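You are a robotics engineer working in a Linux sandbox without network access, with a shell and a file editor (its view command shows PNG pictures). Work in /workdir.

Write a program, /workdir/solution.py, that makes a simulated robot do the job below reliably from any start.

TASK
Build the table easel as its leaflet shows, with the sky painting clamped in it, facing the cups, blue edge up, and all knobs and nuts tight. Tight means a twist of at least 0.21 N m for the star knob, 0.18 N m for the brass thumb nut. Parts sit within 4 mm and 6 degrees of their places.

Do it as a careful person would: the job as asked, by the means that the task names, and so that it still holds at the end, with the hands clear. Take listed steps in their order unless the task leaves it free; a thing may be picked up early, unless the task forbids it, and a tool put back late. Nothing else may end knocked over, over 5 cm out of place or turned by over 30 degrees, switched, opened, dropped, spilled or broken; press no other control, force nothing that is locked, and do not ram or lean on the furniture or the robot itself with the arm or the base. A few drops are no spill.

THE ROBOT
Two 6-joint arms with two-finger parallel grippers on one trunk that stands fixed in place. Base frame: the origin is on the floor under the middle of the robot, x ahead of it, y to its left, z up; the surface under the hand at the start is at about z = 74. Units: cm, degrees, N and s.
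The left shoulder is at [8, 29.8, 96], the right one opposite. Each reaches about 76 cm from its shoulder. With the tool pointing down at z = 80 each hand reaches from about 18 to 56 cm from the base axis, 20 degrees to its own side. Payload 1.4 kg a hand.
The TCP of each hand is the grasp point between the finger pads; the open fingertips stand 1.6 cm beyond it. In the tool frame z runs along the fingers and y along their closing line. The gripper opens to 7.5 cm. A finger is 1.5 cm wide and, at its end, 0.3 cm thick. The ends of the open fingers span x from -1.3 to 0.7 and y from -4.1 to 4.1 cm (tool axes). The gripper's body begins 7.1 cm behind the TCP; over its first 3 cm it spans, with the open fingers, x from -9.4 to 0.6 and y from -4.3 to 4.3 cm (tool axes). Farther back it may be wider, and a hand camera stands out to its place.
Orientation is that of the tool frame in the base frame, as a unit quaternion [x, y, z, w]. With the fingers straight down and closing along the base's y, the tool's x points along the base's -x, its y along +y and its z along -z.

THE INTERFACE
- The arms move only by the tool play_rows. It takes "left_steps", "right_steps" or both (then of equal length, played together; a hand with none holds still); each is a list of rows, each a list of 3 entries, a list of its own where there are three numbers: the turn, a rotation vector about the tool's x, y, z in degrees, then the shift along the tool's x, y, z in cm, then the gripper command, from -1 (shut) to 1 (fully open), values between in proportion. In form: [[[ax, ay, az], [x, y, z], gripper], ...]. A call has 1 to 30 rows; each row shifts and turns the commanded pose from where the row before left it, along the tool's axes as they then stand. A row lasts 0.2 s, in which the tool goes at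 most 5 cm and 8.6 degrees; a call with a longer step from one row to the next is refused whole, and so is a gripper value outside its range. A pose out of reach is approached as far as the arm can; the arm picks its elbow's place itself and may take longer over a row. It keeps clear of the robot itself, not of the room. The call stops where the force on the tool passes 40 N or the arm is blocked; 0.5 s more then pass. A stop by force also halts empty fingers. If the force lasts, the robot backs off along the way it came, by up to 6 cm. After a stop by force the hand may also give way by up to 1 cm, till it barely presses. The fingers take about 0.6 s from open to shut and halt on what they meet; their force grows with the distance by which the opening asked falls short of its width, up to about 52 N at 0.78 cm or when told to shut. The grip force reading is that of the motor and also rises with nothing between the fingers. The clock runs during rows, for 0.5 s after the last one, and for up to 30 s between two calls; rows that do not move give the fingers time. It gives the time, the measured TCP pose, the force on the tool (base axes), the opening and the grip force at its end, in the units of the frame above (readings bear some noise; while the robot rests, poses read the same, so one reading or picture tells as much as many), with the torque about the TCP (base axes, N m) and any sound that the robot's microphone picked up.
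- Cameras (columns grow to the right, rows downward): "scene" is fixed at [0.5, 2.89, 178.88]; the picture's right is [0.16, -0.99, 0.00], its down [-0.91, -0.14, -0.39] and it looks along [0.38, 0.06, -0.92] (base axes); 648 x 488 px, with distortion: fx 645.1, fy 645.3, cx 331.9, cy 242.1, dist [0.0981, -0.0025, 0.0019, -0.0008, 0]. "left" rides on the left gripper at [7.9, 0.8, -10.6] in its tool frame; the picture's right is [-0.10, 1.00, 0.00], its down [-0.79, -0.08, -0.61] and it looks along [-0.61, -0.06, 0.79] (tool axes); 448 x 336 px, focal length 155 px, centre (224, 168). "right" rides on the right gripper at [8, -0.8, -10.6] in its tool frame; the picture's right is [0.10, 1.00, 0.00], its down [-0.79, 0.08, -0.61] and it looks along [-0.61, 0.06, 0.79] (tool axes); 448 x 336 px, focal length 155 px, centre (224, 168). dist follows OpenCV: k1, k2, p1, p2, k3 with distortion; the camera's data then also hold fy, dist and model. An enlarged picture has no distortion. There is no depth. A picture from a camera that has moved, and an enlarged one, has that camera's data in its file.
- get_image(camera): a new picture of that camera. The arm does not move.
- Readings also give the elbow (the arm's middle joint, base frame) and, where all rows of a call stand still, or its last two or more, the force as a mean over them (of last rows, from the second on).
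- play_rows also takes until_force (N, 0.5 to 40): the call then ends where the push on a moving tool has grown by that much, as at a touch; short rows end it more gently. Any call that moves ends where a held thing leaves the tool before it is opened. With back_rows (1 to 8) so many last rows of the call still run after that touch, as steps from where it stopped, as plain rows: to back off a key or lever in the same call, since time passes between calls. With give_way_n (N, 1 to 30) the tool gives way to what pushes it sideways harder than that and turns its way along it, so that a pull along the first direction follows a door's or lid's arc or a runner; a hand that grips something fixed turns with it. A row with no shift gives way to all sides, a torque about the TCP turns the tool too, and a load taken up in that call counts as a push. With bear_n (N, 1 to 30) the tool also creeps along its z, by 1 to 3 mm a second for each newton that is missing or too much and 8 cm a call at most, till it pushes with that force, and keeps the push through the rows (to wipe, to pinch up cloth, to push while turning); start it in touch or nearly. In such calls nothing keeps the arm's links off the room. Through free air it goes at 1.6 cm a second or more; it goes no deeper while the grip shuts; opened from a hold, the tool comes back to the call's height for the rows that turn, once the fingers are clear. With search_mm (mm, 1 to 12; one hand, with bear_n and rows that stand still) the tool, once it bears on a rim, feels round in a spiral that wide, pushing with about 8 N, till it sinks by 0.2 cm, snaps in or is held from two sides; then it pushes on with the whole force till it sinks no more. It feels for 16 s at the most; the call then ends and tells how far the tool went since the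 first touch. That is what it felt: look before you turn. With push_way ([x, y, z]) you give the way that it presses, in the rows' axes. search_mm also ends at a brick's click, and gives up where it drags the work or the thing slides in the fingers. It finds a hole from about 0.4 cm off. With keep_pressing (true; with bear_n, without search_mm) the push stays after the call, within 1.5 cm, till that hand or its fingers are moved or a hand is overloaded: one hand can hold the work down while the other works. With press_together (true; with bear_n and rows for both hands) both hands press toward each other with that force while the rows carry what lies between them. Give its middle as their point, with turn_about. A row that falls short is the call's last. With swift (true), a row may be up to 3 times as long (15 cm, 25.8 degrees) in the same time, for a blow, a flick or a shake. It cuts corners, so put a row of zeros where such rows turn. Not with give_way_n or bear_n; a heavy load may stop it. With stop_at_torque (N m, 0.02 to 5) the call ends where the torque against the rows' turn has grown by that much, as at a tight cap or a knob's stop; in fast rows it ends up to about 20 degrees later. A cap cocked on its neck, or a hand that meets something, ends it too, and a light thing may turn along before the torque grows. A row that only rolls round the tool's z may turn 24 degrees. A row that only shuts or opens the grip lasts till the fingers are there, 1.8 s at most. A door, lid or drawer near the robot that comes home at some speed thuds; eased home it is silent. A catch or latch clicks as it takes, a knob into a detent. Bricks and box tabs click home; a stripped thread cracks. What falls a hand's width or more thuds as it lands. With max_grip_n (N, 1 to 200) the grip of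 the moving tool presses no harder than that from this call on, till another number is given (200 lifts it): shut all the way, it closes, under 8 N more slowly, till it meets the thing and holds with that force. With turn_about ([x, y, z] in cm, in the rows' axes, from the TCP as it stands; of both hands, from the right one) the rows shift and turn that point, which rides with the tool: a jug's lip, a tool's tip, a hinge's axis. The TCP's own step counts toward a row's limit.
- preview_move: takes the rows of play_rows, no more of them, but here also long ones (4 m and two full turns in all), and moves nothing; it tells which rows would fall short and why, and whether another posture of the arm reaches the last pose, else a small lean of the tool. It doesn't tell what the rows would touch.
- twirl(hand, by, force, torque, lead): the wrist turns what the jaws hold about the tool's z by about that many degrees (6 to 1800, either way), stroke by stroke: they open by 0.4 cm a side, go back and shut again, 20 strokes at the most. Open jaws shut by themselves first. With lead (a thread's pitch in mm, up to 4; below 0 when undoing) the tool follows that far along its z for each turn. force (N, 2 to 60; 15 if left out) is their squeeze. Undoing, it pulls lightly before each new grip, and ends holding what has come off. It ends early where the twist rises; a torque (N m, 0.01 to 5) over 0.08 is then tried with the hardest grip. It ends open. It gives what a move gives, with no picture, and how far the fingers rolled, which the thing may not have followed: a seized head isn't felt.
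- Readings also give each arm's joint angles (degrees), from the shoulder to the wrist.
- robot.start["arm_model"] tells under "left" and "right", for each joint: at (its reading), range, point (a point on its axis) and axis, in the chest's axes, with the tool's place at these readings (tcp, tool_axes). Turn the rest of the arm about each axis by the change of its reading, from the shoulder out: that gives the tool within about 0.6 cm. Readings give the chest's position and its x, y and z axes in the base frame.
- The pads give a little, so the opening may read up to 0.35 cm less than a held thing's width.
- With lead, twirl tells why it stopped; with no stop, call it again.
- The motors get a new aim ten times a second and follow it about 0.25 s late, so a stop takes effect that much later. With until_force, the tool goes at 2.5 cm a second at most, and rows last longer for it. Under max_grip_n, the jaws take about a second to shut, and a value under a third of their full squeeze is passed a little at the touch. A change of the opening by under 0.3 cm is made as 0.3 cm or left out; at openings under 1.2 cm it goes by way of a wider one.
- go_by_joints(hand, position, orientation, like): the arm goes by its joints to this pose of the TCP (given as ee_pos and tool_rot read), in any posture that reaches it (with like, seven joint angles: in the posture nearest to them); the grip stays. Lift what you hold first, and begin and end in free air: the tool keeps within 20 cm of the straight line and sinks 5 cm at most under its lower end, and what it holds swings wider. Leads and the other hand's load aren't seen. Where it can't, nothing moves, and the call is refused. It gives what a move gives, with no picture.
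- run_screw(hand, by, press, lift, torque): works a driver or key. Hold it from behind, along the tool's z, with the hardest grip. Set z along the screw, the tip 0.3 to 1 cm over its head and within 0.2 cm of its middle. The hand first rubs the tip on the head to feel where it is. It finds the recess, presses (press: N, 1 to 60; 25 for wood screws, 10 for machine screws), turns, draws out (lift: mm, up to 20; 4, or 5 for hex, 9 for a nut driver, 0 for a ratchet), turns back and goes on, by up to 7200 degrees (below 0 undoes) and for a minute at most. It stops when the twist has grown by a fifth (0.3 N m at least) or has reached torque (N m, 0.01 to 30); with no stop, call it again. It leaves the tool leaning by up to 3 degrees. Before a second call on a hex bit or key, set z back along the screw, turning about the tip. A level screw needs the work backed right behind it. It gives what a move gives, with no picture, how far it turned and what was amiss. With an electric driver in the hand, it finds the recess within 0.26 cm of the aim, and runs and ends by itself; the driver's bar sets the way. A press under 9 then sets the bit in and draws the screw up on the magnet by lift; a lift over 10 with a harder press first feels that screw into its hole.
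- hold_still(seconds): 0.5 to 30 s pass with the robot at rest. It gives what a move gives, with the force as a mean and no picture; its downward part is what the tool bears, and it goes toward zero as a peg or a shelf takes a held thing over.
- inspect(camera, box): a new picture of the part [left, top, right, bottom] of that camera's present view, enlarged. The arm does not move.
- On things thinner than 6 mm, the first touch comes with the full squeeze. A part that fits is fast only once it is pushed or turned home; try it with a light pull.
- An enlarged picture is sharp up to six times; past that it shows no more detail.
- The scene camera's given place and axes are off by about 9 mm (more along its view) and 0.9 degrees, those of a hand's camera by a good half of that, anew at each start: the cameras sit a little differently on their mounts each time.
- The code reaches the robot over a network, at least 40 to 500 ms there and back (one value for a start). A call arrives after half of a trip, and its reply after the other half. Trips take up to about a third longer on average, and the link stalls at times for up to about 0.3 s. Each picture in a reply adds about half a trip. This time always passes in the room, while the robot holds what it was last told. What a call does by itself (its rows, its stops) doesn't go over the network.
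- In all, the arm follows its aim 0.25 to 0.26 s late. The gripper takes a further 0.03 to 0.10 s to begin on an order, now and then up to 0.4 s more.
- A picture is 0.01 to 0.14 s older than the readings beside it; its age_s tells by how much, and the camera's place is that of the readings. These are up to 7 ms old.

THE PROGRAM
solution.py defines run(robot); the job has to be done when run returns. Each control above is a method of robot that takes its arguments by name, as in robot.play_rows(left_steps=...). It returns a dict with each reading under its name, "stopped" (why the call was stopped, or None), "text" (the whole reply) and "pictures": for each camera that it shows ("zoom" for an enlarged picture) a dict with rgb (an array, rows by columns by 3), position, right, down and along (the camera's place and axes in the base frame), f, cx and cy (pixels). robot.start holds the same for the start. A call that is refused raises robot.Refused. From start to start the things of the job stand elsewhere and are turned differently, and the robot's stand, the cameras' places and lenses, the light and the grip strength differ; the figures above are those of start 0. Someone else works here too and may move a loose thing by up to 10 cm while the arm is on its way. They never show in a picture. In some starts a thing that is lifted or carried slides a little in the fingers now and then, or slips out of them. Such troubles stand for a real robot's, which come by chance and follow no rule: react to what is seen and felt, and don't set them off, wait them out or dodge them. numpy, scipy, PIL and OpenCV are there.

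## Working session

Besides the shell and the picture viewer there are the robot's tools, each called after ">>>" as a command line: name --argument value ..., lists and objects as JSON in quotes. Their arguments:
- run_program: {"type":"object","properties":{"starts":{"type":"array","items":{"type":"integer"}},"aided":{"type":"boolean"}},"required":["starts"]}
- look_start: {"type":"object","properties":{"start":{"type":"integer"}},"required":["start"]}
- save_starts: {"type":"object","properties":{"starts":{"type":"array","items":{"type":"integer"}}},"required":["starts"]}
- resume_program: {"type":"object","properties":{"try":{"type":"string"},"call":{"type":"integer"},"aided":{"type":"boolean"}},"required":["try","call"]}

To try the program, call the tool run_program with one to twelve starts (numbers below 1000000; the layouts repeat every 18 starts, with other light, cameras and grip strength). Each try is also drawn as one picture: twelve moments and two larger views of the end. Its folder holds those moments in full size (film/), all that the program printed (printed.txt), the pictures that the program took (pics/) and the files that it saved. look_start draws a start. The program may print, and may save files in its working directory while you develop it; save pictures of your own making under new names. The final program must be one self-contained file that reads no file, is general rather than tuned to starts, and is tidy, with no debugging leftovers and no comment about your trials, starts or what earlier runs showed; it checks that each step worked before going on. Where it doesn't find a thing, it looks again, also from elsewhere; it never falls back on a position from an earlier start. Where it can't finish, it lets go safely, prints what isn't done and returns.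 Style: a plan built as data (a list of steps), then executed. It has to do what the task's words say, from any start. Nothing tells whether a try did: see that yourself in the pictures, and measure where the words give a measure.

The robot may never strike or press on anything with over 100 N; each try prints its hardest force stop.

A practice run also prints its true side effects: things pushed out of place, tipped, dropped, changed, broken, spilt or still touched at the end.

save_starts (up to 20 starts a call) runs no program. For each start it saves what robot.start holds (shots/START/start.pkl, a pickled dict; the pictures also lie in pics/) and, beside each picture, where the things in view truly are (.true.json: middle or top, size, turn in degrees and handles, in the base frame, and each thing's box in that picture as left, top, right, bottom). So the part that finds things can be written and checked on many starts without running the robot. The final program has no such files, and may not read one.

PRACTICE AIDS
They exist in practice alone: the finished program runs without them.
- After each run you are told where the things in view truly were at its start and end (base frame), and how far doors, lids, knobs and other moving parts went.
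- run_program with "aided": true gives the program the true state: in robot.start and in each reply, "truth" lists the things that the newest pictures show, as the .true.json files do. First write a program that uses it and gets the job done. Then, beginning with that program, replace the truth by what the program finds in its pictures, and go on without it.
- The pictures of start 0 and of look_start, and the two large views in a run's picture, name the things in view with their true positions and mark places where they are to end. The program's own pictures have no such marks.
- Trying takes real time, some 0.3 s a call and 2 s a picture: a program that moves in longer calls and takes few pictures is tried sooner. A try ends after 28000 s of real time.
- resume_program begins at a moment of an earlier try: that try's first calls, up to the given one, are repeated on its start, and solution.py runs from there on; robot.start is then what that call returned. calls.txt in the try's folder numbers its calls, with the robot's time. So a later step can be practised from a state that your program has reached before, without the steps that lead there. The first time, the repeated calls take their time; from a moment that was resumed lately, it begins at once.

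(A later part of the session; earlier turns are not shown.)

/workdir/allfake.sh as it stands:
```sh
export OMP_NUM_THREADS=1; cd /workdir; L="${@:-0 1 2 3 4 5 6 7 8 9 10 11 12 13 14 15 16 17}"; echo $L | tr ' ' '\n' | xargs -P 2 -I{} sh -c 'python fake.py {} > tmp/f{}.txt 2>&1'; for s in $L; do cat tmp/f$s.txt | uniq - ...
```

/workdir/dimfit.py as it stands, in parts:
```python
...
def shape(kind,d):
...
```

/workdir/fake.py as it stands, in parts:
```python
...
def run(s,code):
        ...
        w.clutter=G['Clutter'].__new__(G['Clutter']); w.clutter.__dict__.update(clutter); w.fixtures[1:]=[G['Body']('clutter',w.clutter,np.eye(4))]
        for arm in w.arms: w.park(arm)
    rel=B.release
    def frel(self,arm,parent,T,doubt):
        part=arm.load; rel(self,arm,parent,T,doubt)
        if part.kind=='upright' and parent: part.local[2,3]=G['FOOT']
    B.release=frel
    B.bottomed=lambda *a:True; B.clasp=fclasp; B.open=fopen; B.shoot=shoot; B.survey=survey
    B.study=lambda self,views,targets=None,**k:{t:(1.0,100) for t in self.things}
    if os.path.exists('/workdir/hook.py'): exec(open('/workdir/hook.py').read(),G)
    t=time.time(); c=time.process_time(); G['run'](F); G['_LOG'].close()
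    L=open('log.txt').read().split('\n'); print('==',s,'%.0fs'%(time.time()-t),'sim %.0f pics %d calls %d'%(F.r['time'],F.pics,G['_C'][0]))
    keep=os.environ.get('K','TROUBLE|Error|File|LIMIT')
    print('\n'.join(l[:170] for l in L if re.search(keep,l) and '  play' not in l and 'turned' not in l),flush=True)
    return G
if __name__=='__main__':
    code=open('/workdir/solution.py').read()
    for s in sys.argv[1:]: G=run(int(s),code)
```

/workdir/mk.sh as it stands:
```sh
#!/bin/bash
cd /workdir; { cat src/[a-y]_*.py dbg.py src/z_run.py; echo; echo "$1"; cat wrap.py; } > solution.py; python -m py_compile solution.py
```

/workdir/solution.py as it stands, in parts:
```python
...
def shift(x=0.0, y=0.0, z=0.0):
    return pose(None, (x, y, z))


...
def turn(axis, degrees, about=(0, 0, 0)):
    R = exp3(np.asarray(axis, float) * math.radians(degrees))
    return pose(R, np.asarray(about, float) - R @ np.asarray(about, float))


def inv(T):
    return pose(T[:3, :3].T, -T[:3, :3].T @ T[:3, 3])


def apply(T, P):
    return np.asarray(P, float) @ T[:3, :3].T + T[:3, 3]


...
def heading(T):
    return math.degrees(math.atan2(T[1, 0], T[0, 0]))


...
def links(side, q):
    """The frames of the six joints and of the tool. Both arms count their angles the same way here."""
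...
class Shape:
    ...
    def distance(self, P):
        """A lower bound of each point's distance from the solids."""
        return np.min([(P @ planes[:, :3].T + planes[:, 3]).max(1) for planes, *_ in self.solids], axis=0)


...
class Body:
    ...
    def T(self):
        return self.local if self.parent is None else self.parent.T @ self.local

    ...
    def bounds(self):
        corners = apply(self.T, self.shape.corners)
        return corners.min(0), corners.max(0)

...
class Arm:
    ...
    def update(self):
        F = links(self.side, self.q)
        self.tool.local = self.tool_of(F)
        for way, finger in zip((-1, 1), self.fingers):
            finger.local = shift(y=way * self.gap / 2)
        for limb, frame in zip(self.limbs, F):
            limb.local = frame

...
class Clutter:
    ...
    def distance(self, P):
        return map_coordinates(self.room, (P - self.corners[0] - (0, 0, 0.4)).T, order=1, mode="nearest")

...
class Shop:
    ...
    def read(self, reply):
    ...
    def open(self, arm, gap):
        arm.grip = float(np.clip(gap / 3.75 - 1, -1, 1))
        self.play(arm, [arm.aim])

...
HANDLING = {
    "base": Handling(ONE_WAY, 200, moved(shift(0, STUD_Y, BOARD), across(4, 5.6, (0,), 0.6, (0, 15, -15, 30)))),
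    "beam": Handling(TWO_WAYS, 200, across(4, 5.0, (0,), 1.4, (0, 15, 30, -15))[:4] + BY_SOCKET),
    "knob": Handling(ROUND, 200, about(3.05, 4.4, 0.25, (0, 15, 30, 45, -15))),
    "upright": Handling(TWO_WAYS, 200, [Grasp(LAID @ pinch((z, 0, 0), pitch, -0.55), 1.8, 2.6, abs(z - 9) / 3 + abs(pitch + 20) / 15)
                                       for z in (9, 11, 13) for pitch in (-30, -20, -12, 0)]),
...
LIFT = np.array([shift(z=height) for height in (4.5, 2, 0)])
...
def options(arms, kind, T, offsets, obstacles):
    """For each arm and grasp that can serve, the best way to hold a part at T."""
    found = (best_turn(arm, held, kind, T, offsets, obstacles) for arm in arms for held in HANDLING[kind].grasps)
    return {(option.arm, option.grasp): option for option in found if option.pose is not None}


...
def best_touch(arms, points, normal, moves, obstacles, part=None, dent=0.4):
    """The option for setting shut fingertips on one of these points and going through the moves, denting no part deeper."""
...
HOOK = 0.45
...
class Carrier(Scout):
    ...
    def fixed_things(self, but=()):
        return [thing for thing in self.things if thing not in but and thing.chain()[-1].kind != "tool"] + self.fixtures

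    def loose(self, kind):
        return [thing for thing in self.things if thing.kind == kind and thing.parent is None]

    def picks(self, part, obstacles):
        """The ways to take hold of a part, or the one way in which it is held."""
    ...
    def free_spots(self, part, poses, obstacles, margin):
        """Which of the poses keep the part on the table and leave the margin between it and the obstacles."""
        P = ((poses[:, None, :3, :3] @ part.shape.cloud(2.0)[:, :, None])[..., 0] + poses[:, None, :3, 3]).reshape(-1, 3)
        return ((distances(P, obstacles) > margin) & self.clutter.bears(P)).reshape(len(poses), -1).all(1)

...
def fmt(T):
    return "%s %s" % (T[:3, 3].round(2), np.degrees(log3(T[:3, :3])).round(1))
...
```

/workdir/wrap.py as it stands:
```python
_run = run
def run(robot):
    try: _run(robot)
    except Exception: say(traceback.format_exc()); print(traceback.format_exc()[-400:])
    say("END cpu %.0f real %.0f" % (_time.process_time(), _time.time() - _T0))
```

```bash
cd /workdir && cat src/l_build.py src/z_run.py
```

```text
# ---------------------------------------------------------------- putting the easel together

# A seat: the part's pose in the base's axes, the way out, how far out the part first meets its mate, how far it is
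# pushed at the first try, how far out it stays till it is screwed down, and the uprights that it hangs on.
Seat = collections.namedtuple("Seat", "kind pose way depth bite rest posts")
FOOT = BOARD + BEAM - SOCKET
PEG_Z = FOOT + CROSS_HOLE
LEDGE_Z = PEG_Z + 0.7
CANVAS_Z = LEDGE_Z + LEDGE
CLAMP_Z = CANVAS_Z + 12.3
RAIL_Z = FOOT + POST_TOP
TIP_Z = FOOT + POST_TIP
SEATS = {"foot beam": Seat("beam", shift(0, STUD_Y, BOARD), Z, STUD_TOP - BOARD, 0.8, 0, ()),
         "ledge": Seat("ledge", shift(0, STUD_Y - LEDGE_Y, LEDGE_Z), Z, TIP_Z - LEDGE_Z, 3.6, 0, (-1, 1)),
         "painting": Seat("painting", shift(0, STUD_Y - 1.85, CANVAS_Z), Z, 1.8, 0.8, 0, (-1, 1)),
         "top clamp": Seat("clamp", shift(0, STUD_Y - CLAMP_Y, CLAMP_Z), Z, TIP_Z - CLAMP_Z, 4.0, 0, (-1, 1)),
         "head rail": Seat("rail", shift(0, STUD_Y, RAIL_Z), Z, TIP_Z - RAIL_Z, 0.8, 0, (-1, 1))}
for hand, sign in (("left", -1), ("right", 1)):
    SEATS |= {hand + " knob": Seat("knob", shift(sign * STUD_X, STUD_Y, BOARD + BEAM), Z, STUD_TOP - BOARD - BEAM, 0.95, 0.75, ()),
              hand + " upright": Seat("upright", shift(sign * POST_X, STUD_Y, FOOT), Z, SOCKET, 0.8, 0, ()),
              hand + " peg": Seat("peg", shift(sign * POST_X, STUD_Y + PEG_SHANK - 0.9, PEG_Z) @ turn(X, 90), -Y, PEG_SHANK, 0.8, 0, (sign,)),
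              hand + " nut": Seat("nut", shift(sign * POST_X, STUD_Y, RAIL_Z + 1.2), Z, TIP_Z - RAIL_Z - 1.2, 0.6, 0.6, (sign,)),
              hand + " cup": Seat("cup", shift(sign * WELL_X, WELL_Y, BOARD - WELL_DEPTH), Z, WELL_DEPTH, 0.8, 0, ())}
TRIALS = np.array([(0, 0), (0, 0)] + [(r * math.cos(a), r * math.sin(a)) for r, first in ((0.11, 0), (0.2, 30))
                                      for a in np.radians(first + np.array([270, 90, 330, 150, 210, 30]))])
MOUTH = {"knob": 3.0, "nut": 2.5, "peg": 2.5, "upright": 3.0, "cup": 3.5}
WIGGLES = {"peg": (0.25, 0.15, 0), "upright": (0.05, 0.05, 1.5)}
SINKS = {"upright": 2.0}
WATCHED = ("upright", "peg", "cup")
PRESS = {"ledge": [(x, -2.3, 3.97) for x in (0, -3, 3)], "clamp": [(0, CLAMP_Y, 2.3)], "cup": [apply(T, (2.1, 0, 3.4)) for T in ROUND[::2]]}
HOPELESS = 80.0
SWAYING = ("upright", "peg", "ledge", "painting", "clamp", "rail", "nut")


def way_in(seat, base):
    """The offsets through which a part comes to its seat."""
    return np.array([shift(*(base[:3, :3] @ seat.way * out)) for out in np.linspace(seat.depth + 1.2, seat.rest, 3 + int(seat.depth / 5))])


class Builder(Carrier):
    """Sets the parts into their seats."""

    def __init__(self, robot):
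        super().__init__(robot)
        self.posts, self.seated = {}, {}

    def site(self, seat, out=0.0):
        """Where the seat's part belongs when it is this far out of its seat, going by how the uprights truly stand."""
        T = shift(*(seat.way * out)) @ seat.pose
        height = min(T[2, 3] - FOOT, POST_TIP)
        posts = [(k, self.posts[k]) for k in seat.posts if k in self.posts]
        if posts:
            off = np.array([apply(post.local, (0, 0, height)) - (k * POST_X, STUD_Y, FOOT + height) for k, post in posts])
            yaw = math.degrees((off[1, 1] - off[0, 1]) / (2 * POST_X)) if len(off) == 2 else wrap(heading(posts[0][1].local), 180)
            T = shift(*off.mean(0)) @ turn(Z, yaw, (np.mean(seat.posts) * POST_X, STUD_Y, 0)) @ T
        return self.base.T @ T

    def out_of(self, seat, part):
        return float((inv(self.base.T)[:3, :3] @ (part.T - self.site(seat))[:3, 3]) @ seat.way)

    def puts(self, seat, obstacles):
        return options(self.arms, seat.kind, self.site(seat), way_in(seat, self.base.T), obstacles)

    def jolt(self, size=1.0):
        """The easel may have slid, and its uprights swayed with all that they bear, under a touch."""
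        self.doubt.widen(self.base, size * LYING * (1.5, 0.4, 0.4))
        sway, size = {}, min(size, 1)
        for thing in self.seated.values():
            if thing.kind in SWAYING:
                height, post = thing.local[2, 3] - FOOT, thing.kind == "upright"
                sway[thing] = size * math.radians(0.7) * np.array([(1, 0), (0, post), (0, 0), (0, height), (-height, 0), (0, 0)])
                own = play((0.5, 0.5, 0.3)) * (0.3 if "top clamp" in self.seated else 1) if post else play((0.6, 0.3, 0.2), 0.03)
                self.doubt.widen(thing, size * own)
        self.doubt.widen_together(sway)

    # -- making room

    def fitting(self, seats):
        """For each seat, the tool poses of each grasp (in the base's axes) with which the hand has room on the easel."""
        ghosts, fits = [ghost(thing.kind, inv(self.base.T) @ thing.T) for thing in self.things if self.base in thing.chain()], []
        for seat in seats:
            handling, fit = HANDLING[seat.kind], {}
            for held in handling.grasps:
                points, pad = self.arms[0].outline(held.opening)
                runs = way_in(seat, np.eye(4)) @ seat.pose @ handling.turns[:, None] @ held.pose
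                fit[held] = runs[[clearance(np.vstack([apply(T, points) for T in run]), ghosts, np.tile(pad, len(run)), -0.6) > 0
                                  for run in runs]][:, [0, -1]]
            fits.append({held: runs for held, runs in fit.items() if len(runs)})
            ghosts.append(ghost(seat.kind, seat.pose))
        return fits

    def plan_place(self, seats):
        """The pick and put that stand the easel best for the work that is left, and the loose parts in the way there."""
        parts = {kind: iter(self.loose(kind)) for kind in HANDLING}
        parts = [next(parts[seat.kind]) for seat in seats]
        picks = [self.picks(part, parts + self.fixtures) for part in parts]
        here, holds = self.base.T, self.picks(self.base, self.fixed_things())
        spots = np.array([on_table(x, y, yaw) for x in range(32, 45, 2) for y in range(-8, 27, 2) for yaw in range(-130, -49, 10)])
        spots = np.r_[[here], spots[self.free_spots(self.base, spots, self.fixtures, 1.5)]]
        crowd = np.array([~self.free_spots(self.base, spots, [part], 1.5) for part in parts]).T & (np.arange(len(spots)) > 0)[:, None]
        moves = 5 + crowd @ [RELAY[part.kind] + 30 * (not found) for part, found in zip(parts, picks)]
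        totals = moves + 2 * np.min([np.full(len(spots), np.inf)] + [ease(*key, "base", spots, LIFT)[:, 0] for key in holds], 0)
        totals[0] = moves[0] = 0
        far = 1.5 * np.maximum(0, spots[:, 0, 3] - 41)
        totals, moves = totals + far, moves + far

        def fetching(seat, key, found, ghosts=()):
            free = key in found and (not ghosts or found[key].room(ghosts) > 0.5)
            handed_over = seat.kind in ("ledge", "upright") and not any(arm is key[0] for arm, _ in found)
            return key[1].cost + min(found[key].cost if free else math.inf, RELAY[seat.kind] + 20 * handed_over)

        for seat, found, fit in zip(seats, picks, self.fitting(seats)):
            totals += np.min([np.full(len(spots), HOPELESS)] + [fetching(seat, (arm, held), found) + strain(arm, spots[:, None, None] @ runs).min(1)
                                                                for arm in self.arms for held, runs in fit.items()], 0)
        best = (math.inf, (None, None), [])
        for _ in range(25):
            k = totals.argmin()
            if totals[k] > best[0] - 3:
                break
            blockers = list(itertools.compress(parts, crowd[k]))
            others = [part for part in parts if part not in blockers]
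            cost, *move = best_pair(holds, options(self.arms, "base", spots[k], LIFT, others + self.fixtures)) if k else (0, None, None)
            cost += moves[k]
            ghosts = [ghost(thing.kind, spots[k] @ inv(here) @ thing.T) for thing in self.things if self.base in thing.chain()]
            each = []
            for seat, part, found in zip(seats, parts, picks):
                if cost < best[0]:
                    others = [other for other in others if other is not part]
                    puts = options(self.arms, seat.kind, spots[k] @ seat.pose, way_in(seat, spots[k]), others + ghosts + self.fixtures)
                    each.append(min([HOPELESS] + [put.cost + fetching(seat, key, found, ghosts) for key, put in puts.items()]))
                    cost += each[-1]
                    ghosts.append(ghost(seat.kind, spots[k] @ seat.pose))
            note("place", fmt(spots[k]), round(totals[k], 1), round(cost, 1), np.round(each, 1), [part.kind for part in blockers])
            if cost < best[0] and all(self.plan_stow(part, move, spots[k])[0] for part in blockers):
                best = (cost, move, blockers)
            totals[np.r_[k == 0, np.abs(spots[1:] - spots[k])[:, :2].max(1) @ (10, 0, 0, 1) < 3]] = np.inf
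        return best[1:]

    def face_easel(self, names):
        """Stand the easel where the hands can get at these seats."""
        move, blockers = self.plan_place([SEATS[name] for name in names])
        for part in blockers:
            pick, put = self.plan_stow(part, move, move[1].pose)
            if pick is None:
                raise Trouble("the %s can't be moved out of the easel's way" % part.kind)
            self.shift_part(part, pick, put)
        if move[0]:
            self.shift_part(self.base, *move)

    def lay_ready(self, names):
        """Lay out afresh those parts that could not go straight from where they lie into these seats."""
        parts, ghosts, used, spared = {kind: iter(self.loose(kind)) for kind in HANDLING}, [], [], []
        for seat in (SEATS[name] for name in names):
            part = next(parts[seat.kind])
            then = self.fixed_things(used + [part]) + ghosts
            puts = self.puts(seat, then)
            if not self.picks(part, self.fixed_things()):
                self.free_up(part)
            direct = best_pair(self.picks(part, then), puts)[0]
            if direct > RELAY[seat.kind]:
                cost, pick, put = self.plan_relay(part, puts, self.fixed_things(), then, spared)
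                note("relay", seat.kind, round(direct, 1), round(cost, 1))
                if cost + RELAY[seat.kind] - 2 < direct:
                    self.shift_part(part, pick, put)
            spared += [option for option in best_pair(self.picks(part, then), puts)[1:] if option and option.room([]) > 1.5]
            ghosts.append(ghost(seat.kind, self.site(seat)))
            used.append(part)

    def fetch(self, seat):
        """Take hold of a part in a way that will serve at the seat; returns the hold that it is to have there."""
        for _ in range(6):
            parts = [arm.load for arm in self.arms if arm.load] or self.loose(seat.kind)
            now, puts = self.fixed_things(), {part: self.puts(seat, self.fixed_things([part])) for part in parts}
            cost, pick, put, part = min((best_pair(self.picks(part, now), puts[part]) + (part,) for part in parts), key=lambda item: item[0])
            if pick:
                note("choose", seat.kind, round(cost, 1), pick.arm.side, HANDLING[seat.kind].grasps.index(pick.grasp))
                self.pick(part, pick)
                return put
            _, pick, put, part = min((self.plan_relay(part, puts[part], now, now) + (part,) for part in parts), key=lambda item: item[0])
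            if pick:
                self.shift_part(part, pick, put)
            elif puts[part] and not self.picks(part, now):
                self.free_up(part)
            elif not self.make_way(part, self.site(seat)[:3, 3], lambda others: best_pair(self.picks(part, others), self.puts(seat, others))[1:]):
                break
        raise Trouble("no hand can bring the %s to its seat" % seat.kind)

    # -- fitting

    def insert(self, arm, seat, spin):
        """Bring the held part to its seat, find the way in and push it on till it may be let go."""
        part, wiggle = arm.load, WIGGLES.get(seat.kind)

        def goal(out):
            return self.site(seat, out) @ shift(*trial) @ spin

        def look(jolt=0.0):
            self.jolt(jolt)
            self.doubt.widen(part, jolt * play((0, 6 if seat.kind == "cup" else 1, 0), 0.02))
            mouth = box_corners(*both(MOUTH.get(seat.kind, 4.0), self.site(seat, seat.depth)[:3, 3]))
            near = seat.kind in MOUTH and self.other(arm).watching
            self.look(arm, mouth if seat.kind in MOUTH else None, self.base, afar=mouth if near else np.r_[mouth, reach_of(part, 1.5)])
            note("seen", round(self.out_of(seat, part), 2), fmt(inv(goal(0)) @ part.T), fmt(self.base.T))
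            return self.out_of(seat, part)

        def enter():
            self.close_in(arm, lambda: goal(seat.depth + 0.35) @ inv(part.local), look, 0.1)
            self.feed(arm, goal, seat.depth + 0.35, inside, *((26, wiggle) if wiggle else (10 + int(3 * seat.bite),)))
            note("entry", trial, inside, self.out_of(seat, part), fmt(inv(goal(0)) @ part.T))
            return look(1.0) < max(inside, seat.rest) + (0.45 if wiggle else 0.3)

        def back_out(far):
            far = max(0, seat.depth + far - self.out_of(seat, part))
            self.glide(arm, shift(*(self.base.T[:3, :3] @ seat.way * far)) @ arm.tool.T, 0.6)

        trial, inside = TRIALS[0], seat.depth - seat.bite
        # A foot that is held up slides away from the shoulder, so it is set down a little short of its socket.
        short = 0.14 * (seat.kind == "upright") * unit(apply(inv(self.site(seat)), links(arm.side, arm.q)[0][:3, 3])[:2])
        self.travel(arm, goal(seat.depth + 1.2) @ inv(part.local))
        if seat.kind in WATCHED:
            self.watch(arm, self.site(seat, seat.depth)[:3, 3])
        look(0.3)
        try:
            if gap_between(part.T, goal(seat.depth + 1.2))[0] > 0.6:
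                self.close_in(arm, lambda: goal(seat.depth + 1.2) @ inv(part.local), look, 0.3, 1)
            for trial in TRIALS + short:
                if enter():
                    break
                back_out(0.6)
                if not self.other(arm).watching:
                    self.watch(arm, self.site(seat, seat.depth)[:3, 3])
            else:
                raise Trouble("the %s does not go in" % part.kind)
        except Trouble:
            if arm.load:
                back_out(1.5)
            raise
        trial, out, stalls = TRIALS[0], self.out_of(seat, part), 0
        seen, last = out, SINKS.get(seat.kind, seat.rest)
        while out > last + 0.2 and stalls < (8 if seat.kind == "peg" else 3):
            stop = out - 1.3 if out > last + 1.6 else last - 0.2
            self.feed(arm, goal, out, stop, *((24, np.multiply(0.7, wiggle)) if wiggle else (8,)))
            note("down", round(stop, 2), fmt(inv(goal(0)) @ part.T))
            stalled = self.out_of(seat, part) > max(stop, last) + 0.45
            out, stalls = stop, stalls + (stalled or stop < last)
            if stalled or stop < last or stop < seen - 5 or seat.kind == "peg":
                out = seen = look(0.5)
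                if stop < last and out < last + {"peg": 0.2, "clamp": 0.95, "upright": 0.5}.get(seat.kind, 0.35):
                    break

    def mount(self, name):
        """Fetch a part and leave it in the named seat."""
        seat = SEATS[name]
        if name not in self.seated:
            put = self.fetch(seat)
            arm, part = put.arm, put.arm.load
            spin = min(HANDLING[seat.kind].turns, key=lambda T: gap_between(self.site(seat) @ T, put.pose)[1])
            self.insert(arm, seat, spin)
            if seat.kind == "upright":
                self.release(arm, self.base, self.site(seat) @ spin, play(1, 0.03))
                self.posts[np.sign(seat.pose[0, 3])] = part
            else:
                tilts = (4, 4, 0) if seat.kind == "cup" else (1.2, 0.5, 0.5)
                self.release(arm, self.base, self.site(seat, self.out_of(seat, part)) @ spin, play(tilts, (0.08, 0.08, 0.2)))
            self.jolt(0.5)
            self.seated[name] = part
            self.withdraw(arm)
            views = self.look(arm, close_up(part), self.base, afar=reach_of(part, 3))
            note("seated", name, fmt(inv(self.site(seat) @ spin) @ part.T), self.confirmed(views, part), truths(self, seat.kind))
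            if seat.kind == "upright" and not self.bottomed(arm, part):
                self.poke(part, [(0, 0, POST_TIP)], Z, 0.15)
        self.snug(seat, self.seated[name])

    def bottomed(self, arm, post):
        """Whether an upright's cross hole shows where it is when the foot stands on the socket's bottom."""
        hole = Body("hole", CROSS_RINGS, np.eye(4), post)
        share = self.supports([self.shoot(arm, reach_of(hole, 2))], [hole])[hole]
        note("hole", share)
        return share[0] > 0.35

    def poke(self, part, points, side, far):
        """Push a part on the easel at one of these points from the given side of the base; returns the arm that did it."""
        normal = self.base.T[:3, :3] @ side
        touch = best_touch(self.arms, apply(part.T, points), normal, [-far * normal], self.fixed_things([part]), part)
        if touch is None:
            raise Trouble("no finger can get at the %s" % part.kind)
        self.touch(part, touch, normal, [-far * normal])
        return touch.arm

    def snug(self, seat, part):
        """See that a part which has been let go sits at the bottom of its seat, and coax it there if it doesn't."""
        points = np.array(PRESS.get(seat.kind, [(0, 0, part.shape.corners[:, 2].max())]))
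        for trial in range(6):
            proud = (apply(inv(self.site(seat, seat.rest)) @ part.T, points) - points)[:, 2]
            if proud.max() < 0.27:
                return
            if seat.kind == "clamp" and trial % 3 != 2:
                arm = self.poke(self.seated["painting"], [(x, -0.9, z) for z in (9.5, 8) for x in (0, -4, 4)], -Y, 0.9 + 0.15 * trial)
            else:
                arm = self.poke(part, points[proud > 0.8 * proud.max()], seat.way, proud.max() + 0.15)
            self.doubt.widen(part, np.c_[0.3 * np.r_[0, 0, 0, seat.way], play((4, 4, 0)) * (seat.kind == "cup")])
            self.jolt()
            self.look(arm, close_up(part), self.base)
            note("snug", round(self.out_of(seat, part), 2), truths(self, seat.kind))
        raise Trouble("the %s does not sit in its place" % part.kind)

    # -- screwing down

    def best_stroke(self, seat, part):
        """The arm, grasp and range of turn that serve best for turning a knob or nut on its stud."""
        best, obstacles, angles = (0, None), self.fixed_things([part]), np.arange(0, 360, 10)
        for arm, held in itertools.product(self.arms, HANDLING[part.kind].grasps):
            tools = np.array([[self.site(seat, out) @ turn(Z, angle) @ held.pose for out in (seat.rest + 2.2, 0.1)] for angle in angles])
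            free = np.isfinite(strain(arm, tools))
            for k in np.flatnonzero(free):
                qs = np.array([arm.joints_for(T, 1) for T in tools[k]])
                free[k] = np.all(slack(qs) > (2, 7)) and arm.room(qs, held.opening, obstacles) > 0.1
            for first in range(len(angles)):
                n = len(list(itertools.takewhile(bool, np.roll(free, -first))))
                span = min(10 * (n - 1), 170)
                worth = span / (1 + 0.15 * held.cost) + n / 10
                if span >= 30 and worth > best[0]:
                    middle = angles[first] + 5 * (n - 1)
                    best = (worth, (arm, held, middle + span / 2, middle - span / 2))
        if best[1] is None:
            raise Trouble("no hand can turn the %s" % part.kind)
        return best[1]

    def swing(self, arm, seat, G, outs, angles, degrees, **options):
        """Swing the tool, which is at G in a part's axes, about the seat's stud; tells whether it was stopped."""
        steps = np.linspace(0, 1, 2 + int(abs(angles[1] - angles[0]) / 10))
        aims = [self.reading_for(arm, self.site(seat, np.interp(s, (0, 0.15, 1), outs)) @ turn(Z, np.interp(s, (0, 1), angles)) @ G)
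                for s in steps]
        return self.play(arm, paced([arm.aim] + aims, 3.0, degrees), swift=degrees > 8, **options)

    def tighten(self, name):
        """Screw a knob or nut down, stroke by stroke, till the twist has stopped the hand twice running."""
        seat, part = SEATS[name], self.seated[name]
        arm, held, start, end = self.best_stroke(seat, part)
        note("stroke", arm.side, fmt(held.pose), start, end)

        def ready(up=0.0):
            return self.site(seat, self.out_of(seat, part) + up) @ turn(Z, start) @ held.pose

        self.spread(arm, held.opening)
        self.travel(arm, ready(2.0))
        self.look(arm, reach_of(part, 2), self.base)
        self.close_in(arm, ready, lambda: self.look(arm, reach_of(part, 3), self.base, False), 0.15, 1)
        stops, turned = 0, 0.0
        for _ in range(int(3600 / (start - end)) + 6):
            out, before = self.out_of(seat, part), heading(self.base.T)
            near = out < 0.2 or turned > 1650
            self.clasp(arm, part, held)
            press, drop = (0.3 if near else 0.0), (start - end) / 3200
            stopped = self.swing(arm, seat, held.pose, (out, out - press, out - press - drop), (start, end),
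                                 3.0 if stops else 5.0 if near else 13.0, stop_at_torque=TWIST[seat.kind] + 0.1 * (not near))
            reached = end + wrap(heading(inv(self.site(seat)) @ part.T) - end - 120) + 120
            turned += start - reached
            out = max(0.0, out - (start - reached) / 3200)
            self.release(arm, self.base, self.site(seat, out), play(0, (0.02, 0.02, 0.06)))
            self.jolt(0.4)
            self.swing(arm, seat, held.pose, (out, out, out), (reached, start), 18.0)
            self.look(arm, reach_of(part, 3), self.base, False)
            dragged = wrap(before - heading(self.base.T))
            note("turned", round(turned), round(start - reached), "out %.2f" % self.out_of(seat, part), "dragged %.1f" % dragged,
                 stopped and stopped[:70], fmt(inv(ready()) @ arm.tool.T), fmt(self.base.T))
            low = self.out_of(seat, part) < 0.25
            if low and (dragged > 5 or stopped and stops and start - reached < 35):
                note("tight", name, truths(self, seat.kind))
                return self.withdraw(arm)
            stops = stops + 1 if stopped and low else 0
            if gap_between(arm.tool.T, ready())[0] > 0.15:
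                self.settle(arm, ready(), close=0.15)
        self.withdraw(arm)
        raise Trouble("the %s does not get tight" % name)

    # -- ending

    def stand_clear(self):
        for arm in self.arms:
            self.park(arm)


TWIST = {"knob": 0.27, "nut": 0.25}


# ---------------------------------------------------------------- the plan

UPPER_WORKS = ["right upright", "left upright", "right peg", "left peg", "ledge", "painting", "top clamp", "head rail",
               "left nut", "right nut", "left cup", "right cup"]
PLAN = [
    ("survey",),
    ("mount", "foot beam"),
    ("mount", "left knob"), ("tighten", "left knob"),
    ("mount", "right knob"), ("tighten", "right knob"),
    ("face_easel", UPPER_WORKS), ("lay_ready", UPPER_WORKS),
    ("mount", "right upright"), ("mount", "left upright"),
    ("mount", "right peg"), ("mount", "left peg"),
    ("mount", "ledge"),
    ("mount", "painting"),
    ("mount", "top clamp"),
    ("mount", "head rail"),
    ("mount", "left nut"), ("tighten", "left nut"),
    ("mount", "right nut"), ("tighten", "right nut"),
    ("mount", "left cup"), ("mount", "right cup"),
    ("stand_clear",),
]
TRIES = 5


def attempt(builder, step):
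    """Carry out one step of the plan, with some new tries; returns what kept it from being done, if anything."""
    trouble = None
    for _ in range(TRIES):
        try:
            if isinstance(trouble, Lost):
                builder.find_again(trouble.body)
            getattr(builder, step[0])(*step[1:])
            return None
        except (Trouble, builder.robot.Refused) as error:
            trouble = error
            note("TROUBLE", step[0], error)
    return trouble


def run(robot):
    builder = begin(robot)
    for k, step in enumerate(PLAN):
        if not checkpoint(builder, k, step):
            continue
        trouble = attempt(builder, step)
        if trouble:
            print("Not done:", step, trouble)
            return
    print("done")
```

```bash
cd /workdir && sed -i 's/    B.study=lambda/    B.supports=lambda self,views,bodies,across=False:{b:(1.0,100) for b in bodies}\n    B.study=lambda/' fake.py && ./mk.sh; K='TROUBLE|Error|File|LIMIT|touch|shift|choose beam|choose cup' N=22 ./allfake.sh 0 7 11 3
```

```text
done
== 0 64s sim 1494 pics 354 calls 538
  10 #2 shift beam right 6 [ 57. -30.  74.] [  0.   0. 180.]
  51 #16 choose beam 1.3 right 2
 442 #168 shift base left 0 [36. 14. 74.] [  0.   0. -70.]
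 472 #179 shift ledge left 14 [36. 48. 74.] [  0.   0. -30.]
1364 #502 choose cup 4.0 right 2
1417 #517 choose cup 6.9 left 6
Not done: ('lay_ready', ['right upright', 'left upright', 'right peg', 'left peg', 'ledge', 'painting', 'top clamp', 'head rail', 'left nut', 'right nut', 'left cup', 'right cup']) no hand can get at the rail
== 7 287s sim 485 pics 102 calls 192
  11 #2 choose beam 8.4 left 4
 359 #146 shift clamp left 0 [30. -6. 74.] [  0.   0. -60.]
 388 #157 shift base left 0 [34. 16. 74.] [  0.   0. -50.]
 417 #168 shift peg left 5 [ 27. -15.  74.] [  0.   0. -60.]
 450 #180 shift ledge left 6 [42. 51. 74.] [  0.   0. -30.]
 485 #192 TROUBLE lay_ready no hand can get at the rail
Not done: ('lay_ready', ['right upright', 'left upright', 'right peg', 'left peg', 'ledge', 'painting', 'top clamp', 'head rail', 'left nut', 'right nut', 'left cup', 'right cup']) no hand can get at the rail
== 11 229s sim 502 pics 97 calls 194
  11 #2 choose beam 9.2 left 4
 352 #145 shift clamp right 16 [ 33. -21.  74.] [  -0.   -0. -165.]
 394 #158 shift base left 0 [36.  4. 74.] [  0.   0. -50.]
 429 #170 shift painting left 5 [51. 45. 74.] [  0.   0. -15.]
 465 #182 shift clamp right 17 [ 33. -21.  74.] [  0.   0. -60.]
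 502 #194 TROUBLE lay_ready no hand can get at the rail
Not done: ('lay_ready', ['right upright', 'left upright', 'right peg', 'left peg', 'ledge', 'painting', 'top clamp', 'head rail', 'left nut', 'right nut', 'left cup', 'right cup']) no hand can get at the nut
== 3 77s sim 519 pics 104 calls 196
  10 #2 choose beam 1.0 left 0
 206 #81 shift painting right 8 [ 54. -21.  74.] [  0.   0. 180.]
 245 #93 touch knob right [73.28 -5.66 75.95] [-120.1   49.7  -24.3] [[-0.0, -0.0, 0.0], [-4.1, -1.5, 0.0]]
 263 #99 touch knob right [70.41 -6.6  76.07] [74.3 96.8 27. ] [[-0.0, -0.0, 0.0], [-3.2, -1.2, 0.0]]
 451 #173 shift base left 0 [38. 14. 74.] [  0.   0. -50.]
 481 #184 shift painting right 6 [ 27. -24.  74.] [  -0.   -0. -120.]
 519 #196 TROUBLE lay_ready no hand can get at the nut
```

```bash
cd /workdir && cat src/c_parts.py && grep -n "^def \|^class \|^[A-Z_, ]* = " src/a_geom.py src/b_shape.py | cut -c1-150 && cat src/i_scout.py
```

```text
# Each part's origin is the middle of its underside, x runs along it and its front is -y.
BOARD, BEAM, SOCKET = 2.0, 3.6, 3.6
STUD_X, STUD_Y, STUD_TOP = 10.0, 3.75, 7.0
POST_X, POST_TOP, POST_TIP, CROSS_HOLE = 5.0, 23.8, 26.2, 5.2
PEG_SHANK, PEG_LENGTH = 2.6, 4.9
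WELL_X, WELL_Y, WELL_DEPTH = 7.0, -4.0, 1.0
LEDGE, LEDGE_Y, CLAMP_Y = 2.2, 1.1, 1.0


def part_shapes():
    base = Shape().block(both(12.5), both(7.25), (0.05, BOARD - 0.03))
    beam = Shape().block(both(12), both(2), (0, BEAM))
    ledge = Shape().bar(both(10.5), [(2.8, 0), (2.8, LEDGE), (-1.8, LEDGE), (-1.8, 3.97), (-2.8, 3.97), (-2.8, 0)])
    ledge.box(both(10.5), both(2.8), (0, LEDGE)).box(both(10.5), (-2.8, -1.8), (0, 3.97))
    clamp = Shape().bar(both(7.5), [(2.9, 0), (2.9, 2.3), (-2.9, 2.3), (-2.9, 0), (-2.25, 0), (-2.25, 0.7), (2.25, 0.7), (2.25, 0)])
    clamp.box(both(7.5), both(2.9), (0.7, 2.3)).box(both(7.5), (-2.9, -2.25), (0, 0.7)).box(both(7.5), (2.25, 2.9), (0, 0.7))
    rail = Shape().block(both(6.8), both(1.2), (0, 1.2))
    post = Shape().block(both(0.9), both(0.9), (0.23, 22.9)).frame(both(0.6), both(0.6), POST_TOP).frame(both(0.76), both(0.76), 0)
    for taper in (((0.9, 0.23), (0.76, 0)), ((0.9, 22.9), (0.6, POST_TOP))):
        post.solid([(a * w, b * w, z) for a in (-1, 1) for b in (-1, 1) for w, z in taper])
    post.barrel(0, 0, (POST_TOP, POST_TIP - 0.1), 0.3).ring((0, 0, POST_TIP - 0.1), 0.28)
    for k in (-1, 1):
        base.barrel(k * STUD_X, STUD_Y, (BOARD, STUD_TOP - 0.15), 0.39).ring((k * STUD_X, STUD_Y, STUD_TOP - 0.15), 0.37)
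        base.ring((k * WELL_X, WELL_Y, BOARD - 0.03), 2.12)
        beam.ring((k * STUD_X, 0, BEAM), 0.5).frame(both(0.93, k * POST_X), both(0.93), BEAM)
        ledge.frame(both(0.93, k * POST_X), both(0.93, LEDGE_Y), LEDGE)
        clamp.frame(both(0.93, k * POST_X), both(0.93, CLAMP_Y), 2.3)
        rail.ring((k * POST_X, 0, 1.2), 0.56)
        post.ring((0, k * 0.9, CROSS_HOLE), 0.41, X, Z)
        for j in (-1, 1):
            post.line((k * 0.9, j * 0.9, 22.9), (k * 0.6, j * 0.6, POST_TOP))
    peg = Shape().barrel(0, 0, (0, 0.25), 0.27, 0.39).barrel(0, 0, (0.25, PEG_SHANK), 0.39).ring((0, 0, 0.01), 0.27)
    peg.barrel(0, 0, (PEG_SHANK, PEG_LENGTH - 0.05), 0.7).ring((0, 0, PEG_SHANK), 0.7).ring((0, 0, PEG_LENGTH - 0.04), 0.66)
    cup = Shape().barrel(0, 0, (0, 3.3), 2.04, 2.07).ring((0, 0, 3.36), 2.17).ring((0, 0, 0.03), 2.04)
    nut = Shape().barrel(0, 0, (0.6, 1.4), 1.28).barrel(0, 0, (0, 0.6), 0.73)
    nut.ring((0, 0, 0.6), 1.28).ring((0, 0, 1.4), 1.28).ring((0, 0, 1.5), 0.31)
    knob = Shape().barrel(0, 0, (0.48, 1.45), 1.5).barrel(0, 0, (0, 0.48), 0.8)
    knob.ring((0, 0, 0.48), 1.5).ring((0, 0, 1.5), 1.47).ring((0, 0, 1.5), 0.4)
    painting = Shape().block(both(8.97), both(0.89), (0, 12.97))
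    return {"base": base, "beam": beam, "knob": knob, "upright": post, "peg": peg, "ledge": ledge,
            "painting": painting, "clamp": clamp, "rail": rail, "nut": nut, "cup": cup}


SHAPES = part_shapes()
CROSS_RINGS = Shape().ring((0, -0.9, CROSS_HOLE), 0.41, X, Z).ring((0, 0.9, CROSS_HOLE), 0.41, X, Z)
CROSS_RINGS.box(both(0.4), both(0.4), both(0.4, CROSS_HOLE))


def finger_shape(way):
    """One finger in the tool's axes, its pad at y = 0."""
    def piece(*corners):
        return shape.solid([(x, way * y, z) for x, ys, z in corners for y in ys])

    shape = Shape()
    shape.line(*[(x, way * y, z) for x, y, z in ((0.74, 2.28, -5.0), (0.72, 0.75, -1.29), (0.7, 0.27, 1.46), (0.62, 0.04, 1.55),
                                                 (-0.34, 0, 1.36), (-1.59, 0.01, 0.08), (-4.66, 0.21, -3.3))])
    piece((0.7, (0, 0.28), 1.55), (-0.35, (0, 0.25), 1.4), (0.72, (0, 0.75), -1.3), (-2.85, (0.1, 0.6), -1.3))
    piece((0.72, (0, 0.75), -1.3), (-2.85, (0.1, 0.6), -1.3), (0.74, (0.2, 2.2), -4.6), (-6.2, (0.2, 2.0), -4.6))
    piece((0.75, (0.2, 2.7), -4.6), (-9.5, (0.2, 2.7), -4.6), (0.75, (-0.5, 2.7), -7.1), (-9.5, (-0.5, 2.7), -7.1))
    return shape


def hand_shape():
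    hand = Shape().box((-9.4, 0.75), both(4.3), (-9.0, -5.7)).box((-9.4, -6.8), both(1.7), (-11.6, -9.0))
    return hand.cylinder(-HAND[0], 0, (-19.5, -9.0), (3.1, 3.1), 10)


def lens_shape(mount):
    """The hand's camera and its boom, in the tool's axes."""
    cube = apply(mount, list(itertools.product(both(1.3), both(1.3), (-2.8, -0.3))))
    return Shape().solid(cube).solid([apply(mount, (0, 0, -1.6)) * (k, k, 1) + (0, y, z) for k in (0, 1)
                                      for y in both(0.7) for z in both(0.7)])


FINGERS = {way: finger_shape(way) for way in (-1, 1)}
HAND_SHAPE = hand_shape()
LIMBS = [Shape().cylinder(0, 0, (-14, 4.5), (5, 5), 8),
         Shape().box(both(3), both(3.2), (0, 20)).box(both(3.8), both(4.2), (18, 30.2)),
         Shape().box((-3.5, 6), both(4.2), (-3.5, 9.5)).box((5, 24.5), both(3), (3, 9)),
         Shape().box((-3, 6), both(3.8), (-3.2, 3.2)).box((3, 10.3), both(3.2), (-10.6, -2)),
         Shape().box(both(3.2), both(3.2), (-3, 3))]
FRONT = 16.25
STAND = Shape().box((-14, FRONT), both(43.3), (79.5, 85.8)).cylinder(-4.4, 0.6, (83, 150), (4.5, 4.5), 8)
STAND.line((FRONT, -43, 79.5), (FRONT, 43, 79.5)).line((8, -43.3, 85.8), (FRONT, -43.3, 85.8), (FRONT, 43.3, 85.8), (8, 43.3, 85.8))
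src/a_geom.py:11:TABLE = 74.0
src/a_geom.py:12:X, Y, Z = np.eye(3)
src/a_geom.py:17:def unit(v):
src/a_geom.py:22:def pose(R=None, p=(0, 0, 0)):
src/a_geom.py:23:    T = np.eye(4)
src/a_geom.py:30:def shift(x=0.0, y=0.0, z=0.0):
src/a_geom.py:34:def exp3(v):
src/a_geom.py:38:def log3(R):
src/a_geom.py:42:def turn(axis, degrees, about=(0, 0, 0)):
src/a_geom.py:43:    R = exp3(np.asarray(axis, float) * math.radians(degrees))
src/a_geom.py:47:def inv(T):
src/a_geom.py:51:def apply(T, P):
src/a_geom.py:55:def twist(v):
src/a_geom.py:60:def untwist(T):
src/a_geom.py:64:def gap_between(A, B):
src/a_geom.py:70:def blend(A, B, s):
src/a_geom.py:74:def heading(T):
src/a_geom.py:78:def lean(T):
src/a_geom.py:82:def wrap(degrees, period=360.0):
src/a_geom.py:86:def box_corners(lo, hi):
src/a_geom.py:90:def on_table(x, y, yaw=0.0):
src/a_geom.py:94:DOWN = pose(np.diag([-1.0, 1.0, -1.0]))
src/a_geom.py:97:def tool_at(p, yaw=0.0, pitch=0.0, sway=0.0):
src/a_geom.py:104:SIDE = {"left": 1.0, "right": -1.0}
src/a_geom.py:105:CHEST = np.array([0.0, 0.0, 96.0])
src/a_geom.py:106:UPPER, FORE, WRIST, HAND = 26.4, (24.5, 6.0), 7.4, (4.4, 16.63)
src/a_geom.py:107:LIMITS = np.array([[-145.0, 145.0], [-88, 118], [24, 175], [-88, 88], [-88, 88], [-118, 118]])
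src/a_geom.py:110:def spin(i, degrees):
src/a_geom.py:112:    T = np.eye(4)
src/a_geom.py:118:def links(side, q):
src/a_geom.py:120:    F = [shift(*(CHEST + (6, 30 * SIDE[side], 0))) @ spin(2, q[0])]
src/a_geom.py:130:def forward(side, q):
src/a_geom.py:134:def inverse(side, T):
src/a_geom.py:136:    R = T[..., :3, :3] @ DOWN[:3, :3]
src/a_geom.py:152:def slack(q):
src/b_shape.py:5:class Shape:
src/b_shape.py:8:    STEP = 0.15
src/b_shape.py:67:        P, D = [self.points], [self.tangents]
src/b_shape.py:84:        P = []
src/b_shape.py:90:        P = np.vstack([self.corners] + P)
src/b_shape.py:115:def both(v, about=0.0):
src/b_shape.py:119:class Body:
src/b_shape.py:133:        T = self.T


# ---------------------------------------------------------------- taking stock of the table

TILES = [box_corners((x, y, TABLE), (x + 32, y + 35, TABLE + 4)) for x in (13, 45) for y in (-45, -10, 25)]
TOURS = ((((31, 45, 96), 0, -10), ((33, 30, 95), -75, 5), ((42, 22, 97), -10, 15), ((31, 3, 95), 60, -10), ((38, 2, 96), -40, 10)),
         (((32, 38, 98), 60, 0), ((45, 38, 100), -30, 20), ((31, 16, 97), -80, -10), ((46, 8, 100), -15, 20), ((30, 20, 96), 0, -12)))
WATCHES = np.array([tool_at((0, 0, 0), yaw, pitch) for yaw in range(-150, 151, 15) for pitch in (-25, -10, 5, 20)])
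GAZES = unit([(0, -0.55, 1), (-0.6, -0.4, 1), (0.6, -0.4, 1)])
KIT = ("base", "beam", "ledge", "clamp", "upright", "upright", "rail", "painting", "cup", "cup", "knob", "knob", "nut", "nut", "peg", "peg")
SURE, LIKELY = 0.8, 0.62


class Scout(Shop):
    """Finds the parts, and finds them again when they have been moved."""

    def __init__(self, robot):
        super().__init__(robot)
        self.parts = [Body(kind, SHAPES[kind], np.eye(4)) for kind in KIT]
        self.base, self.clutter, self.unmoved = self.parts[0], None, set()
        self.parts[KIT.index("painting")].perch = HOLDER

    def park(self, arm):
        home = forward(arm.side, (90 * SIDE[arm.side], 0, 82, 75, 0, 0))
        if gap_between(arm.reading, home)[0] > 8:
            self.travel(arm, home)

    def watch(self, arm, point):
        """Post the other hand where its camera sees the point from another side than this arm's does, if it can."""
        other, eye = self.other(arm), arm.camera.T[:3, 3]
        rays = WATCHES[:, :3, :3] @ other.camera.local[:3, :3] @ GAZES.T
        posts = [(abs(ray @ unit(point - eye)) + far / 50, shift(*(point - far * ray - T[:3, :3] @ other.camera.local[:3, 3])) @ T)
                 for T, some in zip(WATCHES, rays) for ray in some.T for far in (20, 25, 31, 38)]
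        costs = np.array([cost for cost, _ in posts]) + strain(other, np.array([[T] for _, T in posts])) / 25
        round_about = point + 1.4 * np.array([X, Y, -X, -Y, Z]) + 0.3 * Z
        screens = [body for body in self.obstacles(other, [arm.load]) if isinstance(body.shape, Shape)]
        for k in np.argsort(costs)[:min(400, np.isfinite(costs).sum())]:
            T, q = posts[k][1], other.joints_for(posts[k][1], 1)
            eye = (T @ other.camera.local)[:3, 3]
            if slack(q) > 3 and other.room([q], other.gap, self.obstacles(other), floor=TABLE + 1) > 2.7 and sum(np.any(
                    [body.shape.hides(apply(inv(body.T), eye), apply(inv(body.T), round_about), 0.05) for body in screens], 0)) < 2:
                note("watch", round(costs[k], 2), fmt(T), eye - point)
                self.travel(other, T)
                self.look(other)
                other.watching = True
                return

    def search(self, parts, sights, least, doubt):
        """Search the sights for those of the parts that are not known, and tell whether any was found."""
        known, failed = len(self.things), set()
        for part in parts:
            if part not in self.things and part.kind not in failed:
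                merit = find(part, [], sights, self.things, self.rng)
                note("find", part.kind, round(float(merit), 2), fmt(part.T))
                if merit < least:
                    failed.add(part.kind)
                else:
                    self.things.append(part)
                    self.doubt.reset(part, doubt)
        return len(self.things) > known

    def keep(self, views, marks=()):
        self.study(views, self.things + list(marks))
        return [Sight(view, [body for body in self.screens() if body.kind in ("robot", "lens")]) for view in views]

    def tour(self, stations):
        """Pictures of the table from the scene camera and from above; yields those of each place."""
        for arm in self.arms:
            self.park(arm)
        yield [self.shoot(None, tile) for tile in TILES]
        for arm in self.arms:
            k = SIDE[arm.side]
            for (x, y, z), yaw, pitch in stations if arm.load is None else ():
                T = tool_at((x, k * y, z), k * yaw, pitch)
                q = arm.joints_for(T)
                if slack(q) > 1 and arm.room([q], arm.gap, self.obstacles(arm)) > 2.2:
                    self.travel(arm, T)
                    yield [self.shoot(arm)]
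            self.park(arm)

    def review(self, album):
        """Go through the pictures again, to learn the robot's errors afresh from all that is known by now."""
        now, sights = self.reply, []
        self.distrust()
        for thing in self.things:
            self.doubt.reset(thing, LYING * (1, 0.3, 0.3))
        self.doubt.widen_together({thing: play(0, (2, 2, 0)) for thing in self.things})
        for arm in self.arms:
            self.study([view for _, views in album for view in views if view.camera is arm.camera], arm.fingers)
        for reply, views in album:
            self.read(reply)
            self.study(views, self.things)
        for reply, views in album:
            self.read(reply)
            sights += self.keep(views, self.fixtures[:1])
        self.read(now)
        return sights

    def survey(self):
        """Find all the parts, and map what else is on the table."""
        album = []
        for stations in TOURS:
            for views in self.tour(stations):
                album.append((self.reply, views))
                if self.search(self.parts[:8], self.keep(views), 0.92, LYING * (3, 2, 2)):
                    self.study(views, self.things)
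            sights, self.things = self.review(album), []
            for least in (SURE, LIKELY):
                if self.search(self.parts, sights, least, LYING):
                    sights = self.review(album)
            if len(self.things) == len(self.parts):
                self.clutter = Clutter(sights, self.things)
                self.fixtures[1:] = [Body("clutter", self.clutter, np.eye(4))]
                return
        raise Trouble("not found: " + ", ".join(part.kind for part in self.parts if part not in self.things))

    def find_again(self, body):
        """Look for a thing that has been moved, from more and more places."""
        was, sights = body.local, []
        riders = [thing for thing in self.things if body in thing.chain()[1:]]
        others = [thing for thing in self.things if body not in thing.chain() and thing.chain()[-1].kind != "tool"]
        for stations, least in zip(TOURS, (SURE, LIKELY)):
            for views in self.tour(stations):
                sights += self.keep(views)
                merit = find(body, riders, sights, others, self.rng, was)
                note("again", body.kind, round(float(merit), 2), fmt(body.T), fmt(was))
                if merit > least:
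                    if gap_between(was, body.local)[0] < 0.6:
                        self.unmoved.add(body)
                    return self.doubt.reset(body, LYING * (1.5, 0.5, 0.5))
                body.local = was
        raise Trouble("the %s is nowhere to be seen" % body.kind)
```

```bash
cd /workdir && cat > t34.py <<'EOF'
import os,sys,pickle,time
os.environ['UPTO']='0'; os.environ['K']='TROUBLE'
import fake, numpy as np, math
code=open('/workdir/solution.py').read()
s=int(sys.argv[1]); kind=sys.argv[2]
G=fake.run(s,code); W=G['W']; globals().update({k:v for k,v in G.items() if not k.startswith('__')})
for p in W.things: print(p.kind, p.T[:3,3].round(1), round(heading(p.T)), end='; ')
print()
part=max(W.loose(kind),key=lambda p:abs(p.T[0,3]-40))
others=[b for b in W.fixed_things([part]) if b.kind not in sys.argv[3:]]
print('picks',{(k[0].side,HANDLING[kind].grasps.index(k[1])):round(v.cost,1) for k,v in W.picks(part,others).items()})
self=W
shoulders = sorted((links(arm.side, arm.q)[0][:3, 3] - part.T[:3, 3] for arm in self.arms), key=np.linalg.norm)
inward = math.degrees(math.atan2(shoulders[0][1], shoulders[0][0])) if part.T[0, 3] > 40 else 0.0
lo, hi = part.bounds()
top, firm = np.r_[(lo + hi)[:2] / 2, hi[2] - HOOK], [body for body in others if body is not self.fixtures[0]]
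print(lo,hi)
for aside in (0, 25, -25, 50, -50):
    way, behind = turn(Z, inward + aside)[:3, 0], np.arange(0, 15, 0.1)
    edge = behind[part.shape.distance(apply(inv(part.T), top - behind[:, None] * way)) < 0.01].max()
    for far in (3, 4, 5, 6.5, 8):
        poses = np.array([shift(*(way * far * s)) @ part.T for s in (0.4, 0.85, 1.0)])
        free=self.free_spots(part, poses, firm, 0.4)
        c=min([o.cost for o in options(self.arms, part.kind, poses[1], LIFT, others).values()]+[99])
        moves = [0 * way, (far + 0.4) * way]
        touch = best_touch(self.arms, [top - (edge + past) * way for past in (0.8, 1.2)], Z, moves, others, part, 0.1)
        print(aside,far,round(edge,1),free,round(c,1),touch and (touch.arm.side,round(touch.cost,1),fmt(touch.pose)))
EOF
(python t34.py 7 rail > tmp/o1.txt 2>&1 &) ; python t34.py 3 nut > tmp/o2.txt 2>&1; sleep 5; cat tmp/o1.txt tmp/o2.txt
```

```text
done
== 7 0s sim 11 pics 0 calls 2

done
== 3 0s sim 10 pics 0 calls 2

base [43.8 14.6 74. ] -90; beam [29.7 14.2 74. ] 91; ledge [47.9 44.3 74. ] -5; clamp [45.7 -8.8 74. ] -93; upright [26.1 36.1 74.9] -88; upright [23.9 32.5 74.9] -95; rail [27.3 -7.9 74. ] 79; painting [ 54.7 -11.5  74.8] -95; cup [ 37.  -21.9  74. ] 0; cup [ 43.5 -26.2  74. ] 0; knob [ 38.5 -12.8  74. ] 0; knob [72.6 -6.  74. ] 0; nut [34.6 -1.7 74. ] 0; nut [72.5  1.8 74. ] 0; peg [58.4 33.6 74. ] 0; peg [59.6  9.3 74. ] 0; 
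picks {}
[71.23  0.51 74.  ] [73.79  3.01 75.4 ]
0 3 1.2 [ True  True  True] 99 None
0 4 1.2 [ True  True  True] 99 None
0 5 1.2 [ True  True  True] 99 None
0 6.5 1.2 [ True  True  True] 99 None
0 8 1.2 [ True  True  True] 99 None
25 3 1.2 [ True  True  True] 99 None
25 4 1.2 [ True  True  True] 99 None
25 5 1.2 [ True  True  True] 99 None
25 6.5 1.2 [ True  True  True] 6.3 None
25 8 1.2 [ True  True  True] 2.9 None
-25 3 1.2 [ True False False] 99 None
-25 4 1.2 [ True False False] 99 None
-25 5 1.2 [ True False False] 99 None
-25 6.5 1.2 [False False False] 99 None
-25 8 1.2 [False False False] 99 None
50 3 1.2 [ True  True  True] 99 None
50 4 1.2 [ True  True  True] 99 None
50 5 1.2 [ True  True  True] 99 None
50 6.5 1.2 [ True  True  True] 99 None
50 8 1.2 [ True  True  True] 99 None
-50 3 1.2 [ True False False] 99 None
-50 4 1.2 [ True False False] 99 None
-50 5 1.2 [False False False] 99 None
-50 6.5 1.2 [False False False] 99 None
-50 8 1.2 [False False False] 99 None
```

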